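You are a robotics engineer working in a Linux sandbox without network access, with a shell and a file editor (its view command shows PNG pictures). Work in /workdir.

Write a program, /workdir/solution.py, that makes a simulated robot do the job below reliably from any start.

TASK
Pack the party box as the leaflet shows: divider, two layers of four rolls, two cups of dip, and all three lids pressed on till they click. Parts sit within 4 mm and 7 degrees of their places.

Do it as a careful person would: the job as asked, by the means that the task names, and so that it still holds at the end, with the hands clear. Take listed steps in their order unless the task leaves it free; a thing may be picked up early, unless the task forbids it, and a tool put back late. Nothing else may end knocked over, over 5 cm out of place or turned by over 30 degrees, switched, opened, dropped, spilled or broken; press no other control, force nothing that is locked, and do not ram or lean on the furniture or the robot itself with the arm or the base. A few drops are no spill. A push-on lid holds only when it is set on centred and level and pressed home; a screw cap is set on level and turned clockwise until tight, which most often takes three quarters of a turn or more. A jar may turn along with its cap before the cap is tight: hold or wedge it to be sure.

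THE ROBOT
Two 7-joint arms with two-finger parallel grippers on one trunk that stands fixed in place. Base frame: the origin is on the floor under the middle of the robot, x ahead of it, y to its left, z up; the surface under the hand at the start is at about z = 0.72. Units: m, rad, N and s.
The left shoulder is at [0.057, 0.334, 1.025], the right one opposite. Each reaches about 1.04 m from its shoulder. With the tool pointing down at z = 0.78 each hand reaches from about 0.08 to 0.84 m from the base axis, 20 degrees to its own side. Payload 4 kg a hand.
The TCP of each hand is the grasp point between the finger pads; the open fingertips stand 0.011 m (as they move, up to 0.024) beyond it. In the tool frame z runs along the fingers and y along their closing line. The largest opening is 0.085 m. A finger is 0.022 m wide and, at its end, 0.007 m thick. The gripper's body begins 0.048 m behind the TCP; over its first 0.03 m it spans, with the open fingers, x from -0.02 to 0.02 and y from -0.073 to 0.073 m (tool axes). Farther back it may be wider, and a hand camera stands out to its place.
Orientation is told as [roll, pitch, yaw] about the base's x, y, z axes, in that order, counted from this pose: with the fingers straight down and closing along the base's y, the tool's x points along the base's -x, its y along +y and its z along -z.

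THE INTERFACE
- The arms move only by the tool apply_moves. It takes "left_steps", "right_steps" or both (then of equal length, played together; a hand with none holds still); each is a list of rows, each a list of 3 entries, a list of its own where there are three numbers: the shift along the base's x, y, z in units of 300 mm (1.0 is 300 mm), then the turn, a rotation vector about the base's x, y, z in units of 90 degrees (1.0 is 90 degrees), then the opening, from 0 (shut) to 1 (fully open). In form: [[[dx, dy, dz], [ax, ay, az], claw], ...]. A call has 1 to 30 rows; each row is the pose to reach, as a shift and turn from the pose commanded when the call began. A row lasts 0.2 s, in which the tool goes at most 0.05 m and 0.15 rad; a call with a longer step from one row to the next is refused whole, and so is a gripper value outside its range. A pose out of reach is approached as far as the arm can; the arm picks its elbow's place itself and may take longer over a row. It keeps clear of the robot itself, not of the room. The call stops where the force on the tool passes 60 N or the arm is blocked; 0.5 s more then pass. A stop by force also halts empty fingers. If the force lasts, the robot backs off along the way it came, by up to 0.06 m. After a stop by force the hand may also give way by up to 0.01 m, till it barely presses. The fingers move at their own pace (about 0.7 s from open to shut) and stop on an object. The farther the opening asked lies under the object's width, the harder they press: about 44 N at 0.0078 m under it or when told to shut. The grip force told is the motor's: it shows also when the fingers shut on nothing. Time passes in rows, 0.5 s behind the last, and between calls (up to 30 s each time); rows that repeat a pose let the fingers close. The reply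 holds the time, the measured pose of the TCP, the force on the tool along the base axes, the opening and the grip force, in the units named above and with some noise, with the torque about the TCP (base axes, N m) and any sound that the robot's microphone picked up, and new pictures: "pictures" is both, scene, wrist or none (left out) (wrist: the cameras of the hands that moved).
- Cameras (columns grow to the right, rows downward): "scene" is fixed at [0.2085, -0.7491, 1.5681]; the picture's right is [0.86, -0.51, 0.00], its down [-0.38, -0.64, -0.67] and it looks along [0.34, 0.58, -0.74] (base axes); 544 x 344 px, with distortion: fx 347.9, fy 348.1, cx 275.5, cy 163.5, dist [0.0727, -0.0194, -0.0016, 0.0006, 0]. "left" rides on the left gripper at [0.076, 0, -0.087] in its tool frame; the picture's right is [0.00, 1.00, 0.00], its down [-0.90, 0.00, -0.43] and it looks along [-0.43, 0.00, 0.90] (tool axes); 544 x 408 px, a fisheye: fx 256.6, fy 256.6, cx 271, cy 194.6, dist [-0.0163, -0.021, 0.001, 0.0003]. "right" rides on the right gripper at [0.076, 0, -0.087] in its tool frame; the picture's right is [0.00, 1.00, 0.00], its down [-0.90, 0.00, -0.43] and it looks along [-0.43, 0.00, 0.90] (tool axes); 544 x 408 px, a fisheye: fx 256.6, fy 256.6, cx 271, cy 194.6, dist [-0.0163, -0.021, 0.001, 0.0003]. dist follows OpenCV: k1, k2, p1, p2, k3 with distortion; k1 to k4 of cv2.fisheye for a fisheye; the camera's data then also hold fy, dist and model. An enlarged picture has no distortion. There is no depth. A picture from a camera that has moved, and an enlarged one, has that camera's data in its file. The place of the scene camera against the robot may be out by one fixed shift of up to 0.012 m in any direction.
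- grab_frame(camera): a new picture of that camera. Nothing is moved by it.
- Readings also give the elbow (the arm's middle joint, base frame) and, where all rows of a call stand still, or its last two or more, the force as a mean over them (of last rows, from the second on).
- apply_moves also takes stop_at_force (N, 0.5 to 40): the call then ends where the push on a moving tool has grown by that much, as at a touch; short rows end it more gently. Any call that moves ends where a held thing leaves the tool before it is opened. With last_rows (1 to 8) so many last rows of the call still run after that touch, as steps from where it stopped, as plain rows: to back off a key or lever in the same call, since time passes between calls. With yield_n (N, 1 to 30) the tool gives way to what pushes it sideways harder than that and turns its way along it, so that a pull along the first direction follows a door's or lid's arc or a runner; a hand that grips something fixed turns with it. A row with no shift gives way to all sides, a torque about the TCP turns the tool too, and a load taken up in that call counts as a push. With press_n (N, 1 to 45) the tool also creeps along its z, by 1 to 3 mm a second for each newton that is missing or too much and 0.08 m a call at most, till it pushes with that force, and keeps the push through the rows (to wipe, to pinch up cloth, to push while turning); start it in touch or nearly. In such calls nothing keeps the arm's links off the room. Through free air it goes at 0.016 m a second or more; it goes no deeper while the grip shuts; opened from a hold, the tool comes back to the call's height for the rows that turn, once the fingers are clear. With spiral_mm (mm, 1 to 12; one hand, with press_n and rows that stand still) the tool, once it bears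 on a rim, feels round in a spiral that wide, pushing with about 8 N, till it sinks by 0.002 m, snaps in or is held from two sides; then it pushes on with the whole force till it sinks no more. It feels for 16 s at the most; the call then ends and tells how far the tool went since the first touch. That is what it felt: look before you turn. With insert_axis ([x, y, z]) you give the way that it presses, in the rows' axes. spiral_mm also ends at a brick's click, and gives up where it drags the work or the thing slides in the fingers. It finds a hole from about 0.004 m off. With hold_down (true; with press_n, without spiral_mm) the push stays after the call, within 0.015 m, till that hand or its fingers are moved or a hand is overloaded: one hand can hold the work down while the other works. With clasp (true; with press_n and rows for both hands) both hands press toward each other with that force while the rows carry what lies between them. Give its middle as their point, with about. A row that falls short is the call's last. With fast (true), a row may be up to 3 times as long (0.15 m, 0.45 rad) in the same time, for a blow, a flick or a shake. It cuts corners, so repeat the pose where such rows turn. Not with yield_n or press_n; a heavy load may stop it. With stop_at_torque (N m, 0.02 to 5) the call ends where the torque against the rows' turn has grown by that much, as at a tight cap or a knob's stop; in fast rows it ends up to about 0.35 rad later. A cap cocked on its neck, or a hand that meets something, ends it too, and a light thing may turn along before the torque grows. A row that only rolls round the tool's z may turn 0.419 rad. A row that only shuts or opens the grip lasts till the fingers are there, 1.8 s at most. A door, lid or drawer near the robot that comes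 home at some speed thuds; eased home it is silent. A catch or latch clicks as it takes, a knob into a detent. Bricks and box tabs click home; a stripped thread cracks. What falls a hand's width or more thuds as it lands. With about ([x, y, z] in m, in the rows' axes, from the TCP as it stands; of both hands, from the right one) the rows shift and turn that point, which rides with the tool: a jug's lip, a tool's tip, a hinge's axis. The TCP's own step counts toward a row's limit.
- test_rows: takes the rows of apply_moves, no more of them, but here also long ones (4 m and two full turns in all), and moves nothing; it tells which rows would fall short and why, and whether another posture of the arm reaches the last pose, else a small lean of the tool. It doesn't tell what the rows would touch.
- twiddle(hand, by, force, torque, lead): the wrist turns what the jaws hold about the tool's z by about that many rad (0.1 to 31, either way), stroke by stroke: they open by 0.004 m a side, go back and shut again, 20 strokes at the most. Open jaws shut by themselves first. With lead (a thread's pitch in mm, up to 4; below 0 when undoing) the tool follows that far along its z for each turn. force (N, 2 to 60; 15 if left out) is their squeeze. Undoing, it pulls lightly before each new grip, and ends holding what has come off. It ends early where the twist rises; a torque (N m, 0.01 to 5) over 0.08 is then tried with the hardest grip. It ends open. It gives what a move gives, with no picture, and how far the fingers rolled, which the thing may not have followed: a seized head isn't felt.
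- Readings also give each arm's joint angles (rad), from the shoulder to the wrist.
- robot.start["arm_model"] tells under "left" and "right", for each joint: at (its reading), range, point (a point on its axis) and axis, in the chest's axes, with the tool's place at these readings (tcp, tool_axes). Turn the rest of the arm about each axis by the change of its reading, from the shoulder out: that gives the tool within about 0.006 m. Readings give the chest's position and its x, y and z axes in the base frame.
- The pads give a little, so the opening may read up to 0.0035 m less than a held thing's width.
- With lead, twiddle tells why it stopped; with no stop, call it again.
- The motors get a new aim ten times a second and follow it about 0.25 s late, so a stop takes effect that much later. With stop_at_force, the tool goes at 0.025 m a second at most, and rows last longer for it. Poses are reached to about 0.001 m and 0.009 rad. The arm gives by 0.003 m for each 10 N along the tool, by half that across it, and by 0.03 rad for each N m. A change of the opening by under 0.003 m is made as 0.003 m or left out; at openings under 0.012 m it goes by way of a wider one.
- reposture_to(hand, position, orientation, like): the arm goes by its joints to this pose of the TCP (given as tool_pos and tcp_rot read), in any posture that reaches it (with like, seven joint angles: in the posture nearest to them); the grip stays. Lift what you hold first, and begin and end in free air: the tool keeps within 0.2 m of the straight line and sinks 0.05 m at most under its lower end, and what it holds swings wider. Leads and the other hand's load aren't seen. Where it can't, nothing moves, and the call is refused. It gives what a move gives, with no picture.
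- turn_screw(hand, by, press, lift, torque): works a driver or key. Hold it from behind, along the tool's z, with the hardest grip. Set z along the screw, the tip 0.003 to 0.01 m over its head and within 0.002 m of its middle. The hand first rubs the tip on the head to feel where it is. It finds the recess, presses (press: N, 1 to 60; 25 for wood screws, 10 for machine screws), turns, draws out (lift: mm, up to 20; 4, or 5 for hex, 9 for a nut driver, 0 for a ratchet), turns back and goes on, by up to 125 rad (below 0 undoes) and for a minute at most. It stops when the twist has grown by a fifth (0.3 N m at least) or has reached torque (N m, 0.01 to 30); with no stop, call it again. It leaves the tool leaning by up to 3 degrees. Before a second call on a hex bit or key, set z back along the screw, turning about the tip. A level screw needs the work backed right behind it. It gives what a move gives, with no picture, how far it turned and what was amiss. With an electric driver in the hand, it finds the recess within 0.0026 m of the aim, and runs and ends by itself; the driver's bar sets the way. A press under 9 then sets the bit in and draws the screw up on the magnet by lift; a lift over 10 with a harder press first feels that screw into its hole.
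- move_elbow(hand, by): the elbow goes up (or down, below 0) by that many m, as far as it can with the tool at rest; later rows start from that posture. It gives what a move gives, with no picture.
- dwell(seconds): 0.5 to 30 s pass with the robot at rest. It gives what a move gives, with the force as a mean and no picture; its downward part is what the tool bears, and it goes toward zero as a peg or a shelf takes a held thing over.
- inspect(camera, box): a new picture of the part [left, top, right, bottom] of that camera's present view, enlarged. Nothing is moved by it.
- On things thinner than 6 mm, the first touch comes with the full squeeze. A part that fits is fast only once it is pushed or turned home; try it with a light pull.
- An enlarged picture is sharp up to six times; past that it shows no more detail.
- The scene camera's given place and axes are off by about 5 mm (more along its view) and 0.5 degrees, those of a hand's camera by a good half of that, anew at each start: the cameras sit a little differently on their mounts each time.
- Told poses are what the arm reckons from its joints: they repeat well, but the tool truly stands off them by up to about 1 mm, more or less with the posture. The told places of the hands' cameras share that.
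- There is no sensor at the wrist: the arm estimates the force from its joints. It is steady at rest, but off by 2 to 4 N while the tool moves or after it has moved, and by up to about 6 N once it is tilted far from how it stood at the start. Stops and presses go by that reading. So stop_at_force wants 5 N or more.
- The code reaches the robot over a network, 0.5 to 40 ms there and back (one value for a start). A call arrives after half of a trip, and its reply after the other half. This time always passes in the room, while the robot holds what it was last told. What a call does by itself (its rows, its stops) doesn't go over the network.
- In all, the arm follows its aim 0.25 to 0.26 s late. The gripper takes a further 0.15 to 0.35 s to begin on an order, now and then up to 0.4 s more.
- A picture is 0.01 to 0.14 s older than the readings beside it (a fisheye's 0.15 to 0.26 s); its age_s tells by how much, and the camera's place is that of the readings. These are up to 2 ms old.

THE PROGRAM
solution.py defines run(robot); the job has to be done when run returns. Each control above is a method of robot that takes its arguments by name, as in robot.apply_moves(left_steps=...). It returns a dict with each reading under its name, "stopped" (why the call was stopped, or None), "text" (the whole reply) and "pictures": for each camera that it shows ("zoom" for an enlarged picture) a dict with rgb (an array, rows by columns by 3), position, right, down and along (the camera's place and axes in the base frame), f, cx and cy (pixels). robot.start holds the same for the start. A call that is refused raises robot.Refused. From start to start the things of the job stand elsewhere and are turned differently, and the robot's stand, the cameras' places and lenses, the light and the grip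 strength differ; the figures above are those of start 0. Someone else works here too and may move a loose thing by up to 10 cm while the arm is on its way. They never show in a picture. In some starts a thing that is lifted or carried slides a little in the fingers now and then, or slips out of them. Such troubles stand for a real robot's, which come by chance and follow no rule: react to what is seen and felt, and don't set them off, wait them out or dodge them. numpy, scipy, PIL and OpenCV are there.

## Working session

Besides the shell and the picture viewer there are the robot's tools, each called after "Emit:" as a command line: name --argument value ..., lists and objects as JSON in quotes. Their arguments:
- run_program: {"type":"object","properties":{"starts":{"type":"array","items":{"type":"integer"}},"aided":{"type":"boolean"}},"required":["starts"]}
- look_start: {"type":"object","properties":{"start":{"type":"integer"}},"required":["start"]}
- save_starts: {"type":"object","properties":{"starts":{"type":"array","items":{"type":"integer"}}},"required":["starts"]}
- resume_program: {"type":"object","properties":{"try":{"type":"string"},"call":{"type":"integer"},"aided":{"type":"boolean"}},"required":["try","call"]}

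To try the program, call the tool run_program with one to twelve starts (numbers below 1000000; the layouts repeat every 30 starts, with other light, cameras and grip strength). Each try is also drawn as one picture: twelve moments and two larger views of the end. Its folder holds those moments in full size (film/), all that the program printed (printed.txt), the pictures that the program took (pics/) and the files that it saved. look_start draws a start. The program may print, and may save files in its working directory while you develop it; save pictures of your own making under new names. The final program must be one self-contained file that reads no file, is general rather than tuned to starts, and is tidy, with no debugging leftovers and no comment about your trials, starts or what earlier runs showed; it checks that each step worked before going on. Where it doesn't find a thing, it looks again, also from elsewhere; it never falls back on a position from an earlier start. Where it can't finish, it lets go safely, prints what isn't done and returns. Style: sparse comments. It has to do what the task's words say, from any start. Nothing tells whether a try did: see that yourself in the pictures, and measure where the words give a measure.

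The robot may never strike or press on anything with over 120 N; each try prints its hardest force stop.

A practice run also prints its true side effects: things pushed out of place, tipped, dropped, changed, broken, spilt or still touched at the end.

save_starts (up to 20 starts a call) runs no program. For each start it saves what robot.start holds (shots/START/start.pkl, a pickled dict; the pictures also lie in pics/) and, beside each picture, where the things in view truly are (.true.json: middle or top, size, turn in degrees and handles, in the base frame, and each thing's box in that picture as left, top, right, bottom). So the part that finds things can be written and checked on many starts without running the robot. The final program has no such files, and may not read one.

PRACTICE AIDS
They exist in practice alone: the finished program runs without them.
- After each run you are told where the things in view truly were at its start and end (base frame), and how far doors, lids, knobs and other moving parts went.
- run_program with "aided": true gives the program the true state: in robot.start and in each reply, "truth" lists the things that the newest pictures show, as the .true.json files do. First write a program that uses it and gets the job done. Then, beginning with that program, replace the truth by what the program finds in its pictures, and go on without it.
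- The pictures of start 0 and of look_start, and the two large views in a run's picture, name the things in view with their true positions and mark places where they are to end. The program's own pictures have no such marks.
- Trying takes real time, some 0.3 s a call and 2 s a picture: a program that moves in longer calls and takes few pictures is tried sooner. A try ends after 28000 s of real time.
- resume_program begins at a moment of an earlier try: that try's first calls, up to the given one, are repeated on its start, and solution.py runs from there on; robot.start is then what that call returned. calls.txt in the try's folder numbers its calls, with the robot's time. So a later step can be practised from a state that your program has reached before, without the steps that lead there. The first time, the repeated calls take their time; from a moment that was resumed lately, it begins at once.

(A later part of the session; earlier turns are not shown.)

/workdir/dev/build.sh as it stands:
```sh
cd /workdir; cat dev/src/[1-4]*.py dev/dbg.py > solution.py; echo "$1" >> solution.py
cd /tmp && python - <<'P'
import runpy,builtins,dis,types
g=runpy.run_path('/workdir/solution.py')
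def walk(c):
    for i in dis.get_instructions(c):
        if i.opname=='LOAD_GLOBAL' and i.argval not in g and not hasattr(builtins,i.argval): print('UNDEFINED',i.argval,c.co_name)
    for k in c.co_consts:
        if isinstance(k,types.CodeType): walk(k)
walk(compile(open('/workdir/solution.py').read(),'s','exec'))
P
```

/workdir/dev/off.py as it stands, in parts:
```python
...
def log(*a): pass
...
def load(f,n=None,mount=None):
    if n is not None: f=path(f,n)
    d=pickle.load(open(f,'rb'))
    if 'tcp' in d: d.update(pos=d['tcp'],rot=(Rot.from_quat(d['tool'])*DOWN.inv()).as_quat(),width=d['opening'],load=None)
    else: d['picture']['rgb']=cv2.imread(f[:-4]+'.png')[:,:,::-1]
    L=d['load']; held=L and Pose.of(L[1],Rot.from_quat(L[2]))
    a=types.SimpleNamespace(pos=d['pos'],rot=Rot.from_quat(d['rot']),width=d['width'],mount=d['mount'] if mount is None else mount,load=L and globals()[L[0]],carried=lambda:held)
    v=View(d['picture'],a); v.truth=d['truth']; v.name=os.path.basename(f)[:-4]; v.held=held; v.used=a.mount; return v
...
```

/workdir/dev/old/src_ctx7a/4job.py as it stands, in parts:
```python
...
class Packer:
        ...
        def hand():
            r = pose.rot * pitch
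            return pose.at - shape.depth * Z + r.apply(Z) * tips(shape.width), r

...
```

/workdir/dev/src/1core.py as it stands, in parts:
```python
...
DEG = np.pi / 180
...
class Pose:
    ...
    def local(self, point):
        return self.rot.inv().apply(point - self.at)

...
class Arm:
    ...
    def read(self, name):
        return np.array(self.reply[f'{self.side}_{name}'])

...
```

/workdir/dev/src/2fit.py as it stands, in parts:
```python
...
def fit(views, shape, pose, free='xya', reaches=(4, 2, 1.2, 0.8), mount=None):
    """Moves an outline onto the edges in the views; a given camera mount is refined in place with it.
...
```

Emit:
run_program --starts '[20,10,19,102,23,24,27,28]' --aided true

```text
start 20: the program ran to its end; ended at 123 s after 69 calls; force stops 0; side effects: none; picture: runs/053_start20/film.png
truly, at the start (base frame, m): party box middle [0.535, -0.23, 0.751], turned -90.0 degrees; divider middle [0.444, -0.623, 0.751], turned -94.0 degrees; fluted liner middle [0.619, -0.442, 0.737], turned -94.0 degrees; fried party roll middle [0.617, 0.175, 0.734], turned 0.0 degrees; fried party roll middle [0.617, 0.12, 0.734], turned 0.0 degrees; fried party roll middle [0.617, 0.065, 0.734], turned 0.0 degrees; fried party roll middle [0.617, 0.01, 0.734], turned 0.0 degrees; fluted liner middle [0.61, -0.591, 0.737], turned -94.0 degrees; fried party roll middle [0.51, 0.175, 0.734], turned 0.0 degrees; fried party roll middle [0.51, 0.12, 0.734], turned 0.0 degrees; fried party roll middle [0.51, 0.065, 0.734], turned 0.0 degrees; fried party roll middle [0.51, 0.01, 0.734], turned 0.0 degrees; dip cup middle [0.418, 0.169, 0.742], turned -90.0 degrees; dip cup middle [0.418, 0.096, 0.742], turned -90.0 degrees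; cup lid middle [0.418, 0.023, 0.728], turned -90.0 degrees; cup lid middle [0.418, -0.05, 0.728], turned -90.0 degrees
truly, at the end (base frame, m): party box middle [0.536, -0.23, 0.751], turned -90.0 degrees; divider middle [0.537, -0.264, 0.751], turned -90.0 degrees; fluted liner middle [0.619, -0.441, 0.737], turned -94.0 degrees; fried party roll middle [0.617, 0.175, 0.734], turned 0.0 degrees; fried party roll middle [0.617, 0.12, 0.734], turned 0.0 degrees; fried party roll middle [0.617, 0.065, 0.734], turned 0.0 degrees; fried party roll middle [0.617, 0.01, 0.734], turned 0.0 degrees; fluted liner middle [0.61, -0.591, 0.737], turned -94.0 degrees; fried party roll middle [0.51, 0.175, 0.734], turned 0.0 degrees; fried party roll middle [0.51, 0.12, 0.734], turned 0.0 degrees; fried party roll middle [0.51, 0.065, 0.734], turned 0.0 degrees; fried party roll middle [0.51, 0.01, 0.734], turned 0.0 degrees; dip cup middle [0.418, 0.169, 0.742], turned -90.0 degrees; dip cup middle [0.418, 0.096, 0.742], turned -90.0 degrees; cup lid middle [0.418, 0.023, 0.728], turned -90.0 degrees; cup lid middle [0.418, -0.05, 0.728], turned -90.0 degrees
The box is packed and all three lids clicked.

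start 10: the program ran to its end; ended at 140 s after 85 calls; force stops 0; side effects: none; picture: runs/053_start10/film.png
truly, at the start (base frame, m): party box middle [0.419, -0.181, 0.751], turned -93.0 degrees; divider middle [0.355, -0.587, 0.751], turned -90.0 degrees; fluted liner middle [0.518, -0.395, 0.737], turned -90.0 degrees; fried party roll middle [0.517, 0.225, 0.734], turned 0.0 degrees; fried party roll middle [0.517, 0.17, 0.734], turned 0.0 degrees; fried party roll middle [0.517, 0.115, 0.734], turned 0.0 degrees; fried party roll middle [0.517, 0.06, 0.734], turned 0.0 degrees; fluted liner middle [0.518, -0.545, 0.737], turned -90.0 degrees; fried party roll middle [0.41, 0.225, 0.734], turned 0.0 degrees; fried party roll middle [0.41, 0.17, 0.734], turned 0.0 degrees; fried party roll middle [0.41, 0.115, 0.734], turned 0.0 degrees; fried party roll middle [0.41, 0.06, 0.734], turned 0.0 degrees; dip cup middle [0.318, 0.219, 0.742], turned -90.0 degrees; dip cup middle [0.318, 0.146, 0.742], turned -90.0 degrees; cup lid middle [0.318, 0.073, 0.728], turned -90.0 degrees; cup lid middle [0.318, 0.0, 0.728], turned -90.0 degrees
truly, at the end (base frame, m): party box middle [0.42, -0.181, 0.751], turned -93.0 degrees; divider middle [0.419, -0.216, 0.751], turned -93.0 degrees; fluted liner middle [0.518, -0.395, 0.737], turned -90.0 degrees; fried party roll middle [0.517, 0.225, 0.734], turned 0.0 degrees; fried party roll middle [0.517, 0.17, 0.734], turned 0.0 degrees; fried party roll middle [0.517, 0.115, 0.734], turned 0.0 degrees; fried party roll middle [0.517, 0.06, 0.734], turned 0.0 degrees; fluted liner middle [0.518, -0.545, 0.737], turned -90.0 degrees; fried party roll middle [0.41, 0.225, 0.734], turned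 0.0 degrees; fried party roll middle [0.41, 0.17, 0.734], turned 0.0 degrees; fried party roll middle [0.41, 0.115, 0.734], turned 0.0 degrees; fried party roll middle [0.41, 0.06, 0.734], turned 0.0 degrees; dip cup middle [0.318, 0.219, 0.742], turned -90.0 degrees; dip cup middle [0.318, 0.146, 0.742], turned -90.0 degrees; cup lid middle [0.318, 0.073, 0.728], turned -90.0 degrees; cup lid middle [0.318, 0.0, 0.728], turned -90.0 degrees
The box is packed and all three lids clicked.

start 19: the program ran to its end; ended at 175 s after 111 calls; force stops 0; side effects: none; picture: runs/053_start19/film.png
truly, at the start (base frame, m): party box middle [0.385, -0.18, 0.751], turned -90.0 degrees; divider middle [0.305, -0.587, 0.751], turned -90.0 degrees; fluted liner middle [0.468, -0.395, 0.737], turned -90.0 degrees; fried party roll middle [0.474, 0.227, 0.734], turned -1.0 degrees; fried party roll middle [0.473, 0.172, 0.734], turned -1.0 degrees; fried party roll middle [0.472, 0.117, 0.734], turned -1.0 degrees; fried party roll middle [0.471, 0.062, 0.734], turned -1.0 degrees; fluted liner middle [0.468, -0.545, 0.737], turned -90.0 degrees; fried party roll middle [0.367, 0.228, 0.734], turned -1.0 degrees; fried party roll middle [0.366, 0.173, 0.734], turned -1.0 degrees; fried party roll middle [0.365, 0.118, 0.734], turned -1.0 degrees; fried party roll middle [0.364, 0.063, 0.734], turned -1.0 degrees; dip cup middle [0.275, 0.224, 0.742], turned -91.0 degrees; dip cup middle [0.274, 0.151, 0.742], turned -91.0 degrees; cup lid middle [0.273, 0.078, 0.728], turned -91.0 degrees; cup lid middle [0.271, 0.005, 0.728], turned -91.0 degrees
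truly, at the end (base frame, m): party box middle [0.43, -0.208, 0.751], turned -90.0 degrees; divider middle [0.429, -0.243, 0.751], turned -90.0 degrees; fluted liner middle [0.468, -0.395, 0.737], turned -90.0 degrees; fried party roll middle [0.474, 0.227, 0.734], turned -1.0 degrees; fried party roll middle [0.473, 0.172, 0.734], turned -1.0 degrees; fried party roll middle [0.472, 0.117, 0.734], turned -1.0 degrees; fried party roll middle [0.471, 0.062, 0.734], turned -1.0 degrees; fluted liner middle [0.468, -0.545, 0.737], turned -90.0 degrees; fried party roll middle [0.367, 0.228, 0.734], turned -1.0 degrees; fried party roll middle [0.366, 0.173, 0.734], turned -1.0 degrees; fried party roll middle [0.365, 0.118, 0.734], turned -1.0 degrees; fried party roll middle [0.364, 0.063, 0.734], turned -1.0 degrees; dip cup middle [0.275, 0.224, 0.742], turned -91.0 degrees; dip cup middle [0.274, 0.151, 0.742], turned -91.0 degrees; cup lid middle [0.273, 0.078, 0.728], turned -91.0 degrees; cup lid middle [0.271, 0.005, 0.728], turned -91.0 degrees
The box is packed and all three lids clicked.

start 102: the program ran to its end; ended at 144 s after 91 calls; force stops 0; side effects: none; picture: runs/053_start102/film.png
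truly, at the start (base frame, m): party box middle [0.383, -0.193, 0.751], turned -94.0 degrees; divider middle [0.305, -0.587, 0.751], turned -90.0 degrees; fluted liner middle [0.468, -0.395, 0.737], turned -90.0 degrees; fried party roll middle [0.463, 0.232, 0.734], turned 0.0 degrees; fried party roll middle [0.463, 0.177, 0.734], turned 0.0 degrees; fried party roll middle [0.463, 0.122, 0.734], turned 0.0 degrees; fried party roll middle [0.463, 0.067, 0.734], turned 0.0 degrees; fluted liner middle [0.468, -0.545, 0.737], turned -90.0 degrees; fried party roll middle [0.356, 0.232, 0.734], turned 0.0 degrees; fried party roll middle [0.356, 0.177, 0.734], turned 0.0 degrees; fried party roll middle [0.356, 0.122, 0.734], turned 0.0 degrees; fried party roll middle [0.356, 0.067, 0.734], turned 0.0 degrees; dip cup middle [0.264, 0.227, 0.742], turned -90.0 degrees; dip cup middle [0.264, 0.154, 0.742], turned -90.0 degrees; cup lid middle [0.264, 0.081, 0.728], turned -90.0 degrees; cup lid middle [0.264, 0.008, 0.728], turned -90.0 degrees
truly, at the end (base frame, m): party box middle [0.384, -0.193, 0.751], turned -94.0 degrees; divider middle [0.381, -0.227, 0.751], turned -94.0 degrees; fluted liner middle [0.468, -0.395, 0.737], turned -90.0 degrees; fried party roll middle [0.463, 0.232, 0.734], turned 0.0 degrees; fried party roll middle [0.463, 0.177, 0.734], turned 0.0 degrees; fried party roll middle [0.463, 0.122, 0.734], turned 0.0 degrees; fried party roll middle [0.463, 0.067, 0.734], turned 0.0 degrees; fluted liner middle [0.468, -0.545, 0.737], turned -90.0 degrees; fried party roll middle [0.356, 0.232, 0.734], turned 0.0 degrees; fried party roll middle [0.356, 0.177, 0.734], turned 0.0 degrees; fried party roll middle [0.356, 0.122, 0.734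], turned 0.0 degrees; fried party roll middle [0.356, 0.067, 0.734], turned 0.0 degrees; dip cup middle [0.264, 0.227, 0.742], turned -90.0 degrees; dip cup middle [0.264, 0.154, 0.742], turned -90.0 degrees; cup lid middle [0.264, 0.081, 0.728], turned -90.0 degrees; cup lid middle [0.264, 0.008, 0.728], turned -90.0 degrees
The box is packed and all three lids clicked.

start 23: the program ran to its end; ended at 147 s after 97 calls; force stops 0; side effects: none; picture: runs/053_start23/film.png
truly, at the start (base frame, m): party box middle [0.517, -0.244, 0.751], turned -88.0 degrees; divider middle [0.455, -0.637, 0.751], turned -90.0 degrees; fluted liner middle [0.618, -0.445, 0.737], turned -90.0 degrees; fried party roll middle [0.617, 0.175, 0.734], turned 0.0 degrees; fried party roll middle [0.617, 0.12, 0.734], turned 0.0 degrees; fried party roll middle [0.617, 0.065, 0.734], turned 0.0 degrees; fried party roll middle [0.617, 0.01, 0.734], turned 0.0 degrees; fluted liner middle [0.618, -0.595, 0.737], turned -90.0 degrees; fried party roll middle [0.51, 0.175, 0.734], turned 0.0 degrees; fried party roll middle [0.51, 0.12, 0.734], turned 0.0 degrees; fried party roll middle [0.51, 0.065, 0.734], turned 0.0 degrees; fried party roll middle [0.51, 0.01, 0.734], turned 0.0 degrees; dip cup middle [0.418, 0.169, 0.742], turned -90.0 degrees; dip cup middle [0.418, 0.096, 0.742], turned -90.0 degrees; cup lid middle [0.418, 0.023, 0.728], turned -90.0 degrees; cup lid middle [0.418, -0.05, 0.728], turned -90.0 degrees
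truly, at the end (base frame, m): party box middle [0.518, -0.244, 0.751], turned -88.0 degrees; divider middle [0.519, -0.279, 0.751], turned -88.0 degrees; fluted liner middle [0.618, -0.445, 0.737], turned -90.0 degrees; fried party roll middle [0.617, 0.175, 0.734], turned 0.0 degrees; fried party roll middle [0.617, 0.12, 0.734], turned 0.0 degrees; fried party roll middle [0.617, 0.065, 0.734], turned 0.0 degrees; fried party roll middle [0.617, 0.01, 0.734], turned 0.0 degrees; fluted liner middle [0.618, -0.595, 0.737], turned -90.0 degrees; fried party roll middle [0.51, 0.175, 0.734], turned 0.0 degrees; fried party roll middle [0.51, 0.12, 0.734], turned 0.0 degrees; fried party roll middle [0.51, 0.065, 0.734], turned 0.0 degrees; fried party roll middle [0.51, 0.01, 0.734], turned 0.0 degrees; dip cup middle [0.418, 0.169, 0.742], turned -90.0 degrees; dip cup middle [0.418, 0.096, 0.742], turned -90.0 degrees; cup lid middle [0.418, 0.023, 0.728], turned -90.0 degrees; cup lid middle [0.418, -0.05, 0.728], turned -90.0 degrees
The box is packed and all three lids clicked.

start 24: the program ran to its end; ended at 126 s after 71 calls; force stops 0; side effects: none; picture: runs/053_start24/film.png
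truly, at the start (base frame, m): party box middle [0.43, -0.15, 0.751], turned -90.0 degrees; divider middle [0.355, -0.537, 0.751], turned -90.0 degrees; fluted liner middle [0.518, -0.345, 0.737], turned -90.0 degrees; fried party roll middle [0.517, 0.275, 0.734], turned 0.0 degrees; fried party roll middle [0.517, 0.22, 0.734], turned 0.0 degrees; fried party roll middle [0.517, 0.165, 0.734], turned 0.0 degrees; fried party roll middle [0.517, 0.11, 0.734], turned 0.0 degrees; fluted liner middle [0.518, -0.495, 0.737], turned -90.0 degrees; fried party roll middle [0.41, 0.275, 0.734], turned 0.0 degrees; fried party roll middle [0.41, 0.22, 0.734], turned 0.0 degrees; fried party roll middle [0.41, 0.165, 0.734], turned 0.0 degrees; fried party roll middle [0.41, 0.11, 0.734], turned 0.0 degrees; dip cup middle [0.318, 0.269, 0.742], turned -90.0 degrees; dip cup middle [0.318, 0.196, 0.742], turned -90.0 degrees; cup lid middle [0.318, 0.123, 0.728], turned -90.0 degrees; cup lid middle [0.318, 0.05, 0.728], turned -90.0 degrees
truly, at the end (base frame, m): party box middle [0.431, -0.15, 0.751], turned -90.0 degrees; divider middle [0.431, -0.185, 0.751], turned -90.0 degrees; fluted liner middle [0.518, -0.345, 0.737], turned -90.0 degrees; fried party roll middle [0.517, 0.275, 0.734], turned 0.0 degrees; fried party roll middle [0.517, 0.22, 0.734], turned 0.0 degrees; fried party roll middle [0.517, 0.165, 0.734], turned 0.0 degrees; fried party roll middle [0.517, 0.11, 0.734], turned 0.0 degrees; fluted liner middle [0.518, -0.495, 0.737], turned -90.0 degrees; fried party roll middle [0.41, 0.275, 0.734], turned 0.0 degrees; fried party roll middle [0.41, 0.22, 0.734], turned 0.0 degrees; fried party roll middle [0.41, 0.165, 0.734], turned 0.0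 degrees; fried party roll middle [0.41, 0.11, 0.734], turned 0.0 degrees; dip cup middle [0.318, 0.269, 0.742], turned -90.0 degrees; dip cup middle [0.318, 0.196, 0.742], turned -90.0 degrees; cup lid middle [0.318, 0.123, 0.728], turned -90.0 degrees; cup lid middle [0.318, 0.05, 0.728], turned -90.0 degrees
The box is packed and all three lids clicked.

start 27: the program ran to its end; ended at 122 s after 68 calls; force stops 0; side effects: none; picture: runs/053_start27/film.png
truly, at the start (base frame, m): party box middle [0.43, -0.089, 0.751], turned -90.0 degrees; divider middle [0.355, -0.487, 0.751], turned -90.0 degrees; fluted liner middle [0.518, -0.295, 0.737], turned -90.0 degrees; fried party roll middle [0.503, 0.32, 0.734], turned 2.0 degrees; fried party roll middle [0.505, 0.265, 0.734], turned 2.0 degrees; fried party roll middle [0.506, 0.21, 0.734], turned 2.0 degrees; fried party roll middle [0.508, 0.155, 0.734], turned 2.0 degrees; fluted liner middle [0.518, -0.445, 0.737], turned -90.0 degrees; fried party roll middle [0.396, 0.317, 0.734], turned 2.0 degrees; fried party roll middle [0.398, 0.262, 0.734], turned 2.0 degrees; fried party roll middle [0.399, 0.207, 0.734], turned 2.0 degrees; fried party roll middle [0.401, 0.152, 0.734], turned 2.0 degrees; dip cup middle [0.304, 0.308, 0.742], turned -88.0 degrees; dip cup middle [0.306, 0.235, 0.742], turned -88.0 degrees; cup lid middle [0.309, 0.162, 0.728], turned -88.0 degrees; cup lid middle [0.311, 0.089, 0.728], turned -88.0 degrees
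truly, at the end (base frame, m): party box middle [0.43, -0.088, 0.751], turned -90.0 degrees; divider middle [0.43, -0.124, 0.751], turned -90.0 degrees; fluted liner middle [0.518, -0.295, 0.737], turned -90.0 degrees; fried party roll middle [0.503, 0.32, 0.734], turned 2.0 degrees; fried party roll middle [0.505, 0.265, 0.734], turned 2.0 degrees; fried party roll middle [0.506, 0.21, 0.734], turned 2.0 degrees; fried party roll middle [0.508, 0.155, 0.734], turned 2.0 degrees; fluted liner middle [0.518, -0.445, 0.737], turned -90.0 degrees; fried party roll middle [0.396, 0.317, 0.734], turned 2.0 degrees; fried party roll middle [0.398, 0.262, 0.734], turned 2.0 degrees; fried party roll middle [0.399, 0.207, 0.734], turned 2.0 degrees; fried party roll middle [0.401, 0.152, 0.734], turned 2.0 degrees; dip cup middle [0.304, 0.308, 0.742], turned -88.0 degrees; dip cup middle [0.306, 0.235, 0.742], turned -88.0 degrees; cup lid middle [0.309, 0.162, 0.728], turned -88.0 degrees; cup lid middle [0.311, 0.089, 0.728], turned -88.0 degrees
The box is packed and all three lids clicked.

start 28: the program ran to its end; ended at 134 s after 81 calls; force stops 0; side effects: none; picture: runs/053_start28/film.png
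truly, at the start (base frame, m): party box middle [0.535, -0.18, 0.751], turned -90.0 degrees; divider middle [0.461, -0.575, 0.751], turned -88.0 degrees; fluted liner middle [0.617, -0.376, 0.737], turned -88.0 degrees; fried party roll middle [0.614, 0.235, 0.734], turned 1.0 degrees; fried party roll middle [0.615, 0.18, 0.734], turned 1.0 degrees; fried party roll middle [0.615, 0.125, 0.734], turned 1.0 degrees; fried party roll middle [0.616, 0.07, 0.734], turned 1.0 degrees; fluted liner middle [0.622, -0.526, 0.737], turned -88.0 degrees; fried party roll middle [0.507, 0.234, 0.734], turned 1.0 degrees; fried party roll middle [0.508, 0.179, 0.734], turned 1.0 degrees; fried party roll middle [0.508, 0.124, 0.734], turned 1.0 degrees; fried party roll middle [0.509, 0.069, 0.734], turned 1.0 degrees; dip cup middle [0.415, 0.227, 0.742], turned -89.0 degrees; dip cup middle [0.416, 0.154, 0.742], turned -89.0 degrees; cup lid middle [0.417, 0.081, 0.728], turned -89.0 degrees; cup lid middle [0.418, 0.008, 0.728], turned -89.0 degrees
truly, at the end (base frame, m): party box middle [0.536, -0.18, 0.751], turned -90.0 degrees; divider middle [0.536, -0.215, 0.751], turned -90.0 degrees; fluted liner middle [0.617, -0.376, 0.737], turned -88.0 degrees; fried party roll middle [0.614, 0.235, 0.734], turned 1.0 degrees; fried party roll middle [0.615, 0.18, 0.734], turned 1.0 degrees; fried party roll middle [0.615, 0.125, 0.734], turned 1.0 degrees; fried party roll middle [0.616, 0.07, 0.734], turned 1.0 degrees; fluted liner middle [0.622, -0.526, 0.737], turned -88.0 degrees; fried party roll middle [0.507, 0.234, 0.734], turned 1.0 degrees; fried party roll middle [0.508, 0.179, 0.734], turned 1.0 degrees; fried party roll middle [0.508, 0.124, 0.734],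 turned 1.0 degrees; fried party roll middle [0.509, 0.069, 0.734], turned 1.0 degrees; dip cup middle [0.415, 0.227, 0.742], turned -89.0 degrees; dip cup middle [0.416, 0.154, 0.742], turned -89.0 degrees; cup lid middle [0.417, 0.081, 0.728], turned -89.0 degrees; cup lid middle [0.418, 0.008, 0.728], turned -89.0 degrees
The box is packed and all three lids clicked.
```

```bash
cd /workdir; for d in runs/053_*; do echo $d $(grep "  try" $d/log.txt | awk '{print "("$3","$4")"$5$6}') $(grep held $d/log.txt | cut -c18-70); done; cat > /tmp/a.py <<'P'
exec(open('/workdir/dev/off.py').read())
import re
for d in sorted(glob.glob('runs/053*')):
    L=open(d+'/log.txt').read()
    tries=re.findall(r'(\d+)   try (\S+ \S+) \S+ (\w+)',L)
    for n,o,res in tries:
        f=glob.glob(f'{d}/{int(n):03d}[lr]z*.pkl')
        v=load(f[0]); p=fit([v],HeldDivider,v.held,'xyr',(1,.6,.4))
        print(d[9:],o,res,'bottom y',round(v.hand.local(p([-0.059,0,-0.054]))[1]*1e3,2),'x',round(v.hand.local(p.at)[0]*1e3,1),'rot',np.round((v.hand.rot.inv()*p.rot).as_rotvec()/DEG,2),round(p.score,2),'hand lean',np.round(v.hand.lean/DEG,2)[:2], 'yaw',round(v.hand.yaw/DEG,2))
P
python /tmp/a.py
```

```text
runs/053_start10 (0.0,0.0)768.1STOP (0.0,0.0)761.8in
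runs/053_start102 (0.0,0.0)767.6STOP (0.0,0.0)767.4STOP (0.0,0.5)761.6in
runs/053_start19 (0.0,0.0)767.7STOP (0.0,0.0)762.1in
runs/053_start20 (0.0,0.0)762.1in
runs/053_start23 (0.0,0.0)767.6STOP (0.0,0.0)762.2in
runs/053_start24 (0.0,0.0)761.9in
runs/053_start27 (0.0,0.0)761.8in
runs/053_start28 (0.0,0.0)767.5STOP (0.0,0.0)761.8in
start10 0.0 0.0 STOP bottom y 0.29 x 0.8 rot [ 0.25 -0.    0.  ] 1.0 hand lean [ 0.52 -0.02] yaw 177.62
start10 0.0 0.0 in bottom y 0.51 x 0.8 rot [ 0.26 -0.    0.  ] 0.98 hand lean [0.52 0.03] yaw 177.27
start102 0.0 0.0 STOP bottom y 0.97 x -1.3 rot [ 0.06 -0.    0.  ] 1.0 hand lean [-0.28  0.13] yaw 176.07
start102 0.0 0.0 STOP bottom y 0.95 x -1.1 rot [ 0. -0.  0.] 1.0 hand lean [-0.25  0.53] yaw 176.19
start102 0.0 0.5 in bottom y 0.7 x -1.0 rot [ 0.06 -0.    0.  ] 0.99 hand lean [-0.29  0.02] yaw 176.18
start19 0.0 0.0 STOP bottom y 0.34 x 0.1 rot [ 0.31 -0.   -0.  ] 0.91 hand lean [ 0.11 -0.12] yaw 179.68
start19 0.0 0.0 in bottom y 0.07 x 0.4 rot [ 0.05 -0.   -0.  ] 0.93 hand lean [ 0.17 -0.  ] yaw 179.28
start20 0.0 0.0 in bottom y -0.2 x -0.4 rot [0.45 0.   0.  ] 0.97 hand lean [0.11 0.23] yaw 179.91
start23 0.0 0.0 STOP bottom y 0.41 x -0.1 rot [-0.5 -0.   0. ] 0.96 hand lean [-0.57 -0.19] yaw -178.19
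start23 0.0 0.0 in bottom y 0.1 x 0.0 rot [-0.5 -0.   0. ] 0.96 hand lean [-0.    0.06] yaw -178.19
start24 0.0 0.0 in bottom y 0.46 x 1.0 rot [-0.05  0.    0.  ] 0.99 hand lean [-0.4 -0. ] yaw -179.98
start27 0.0 0.0 in bottom y -0.3 x 0.1 rot [-0.03 -0.   -0.  ] 0.99 hand lean [-0.4  0. ] yaw 179.68
start28 0.0 0.0 STOP bottom y -0.24 x -0.4 rot [-0.12  0.   -0.  ] 1.0 hand lean [0.52 0.  ] yaw -179.91
start28 0.0 0.0 in bottom y 0.15 x -0.6 rot [-0.03  0.   -0.  ] 1.0 hand lean [0.23 0.11] yaw -179.91
```

```bash
cd /workdir; cp -r dev/src dev/old/src_ctx9b; bash dev/build.sh ""
```

```text
(no output)
```

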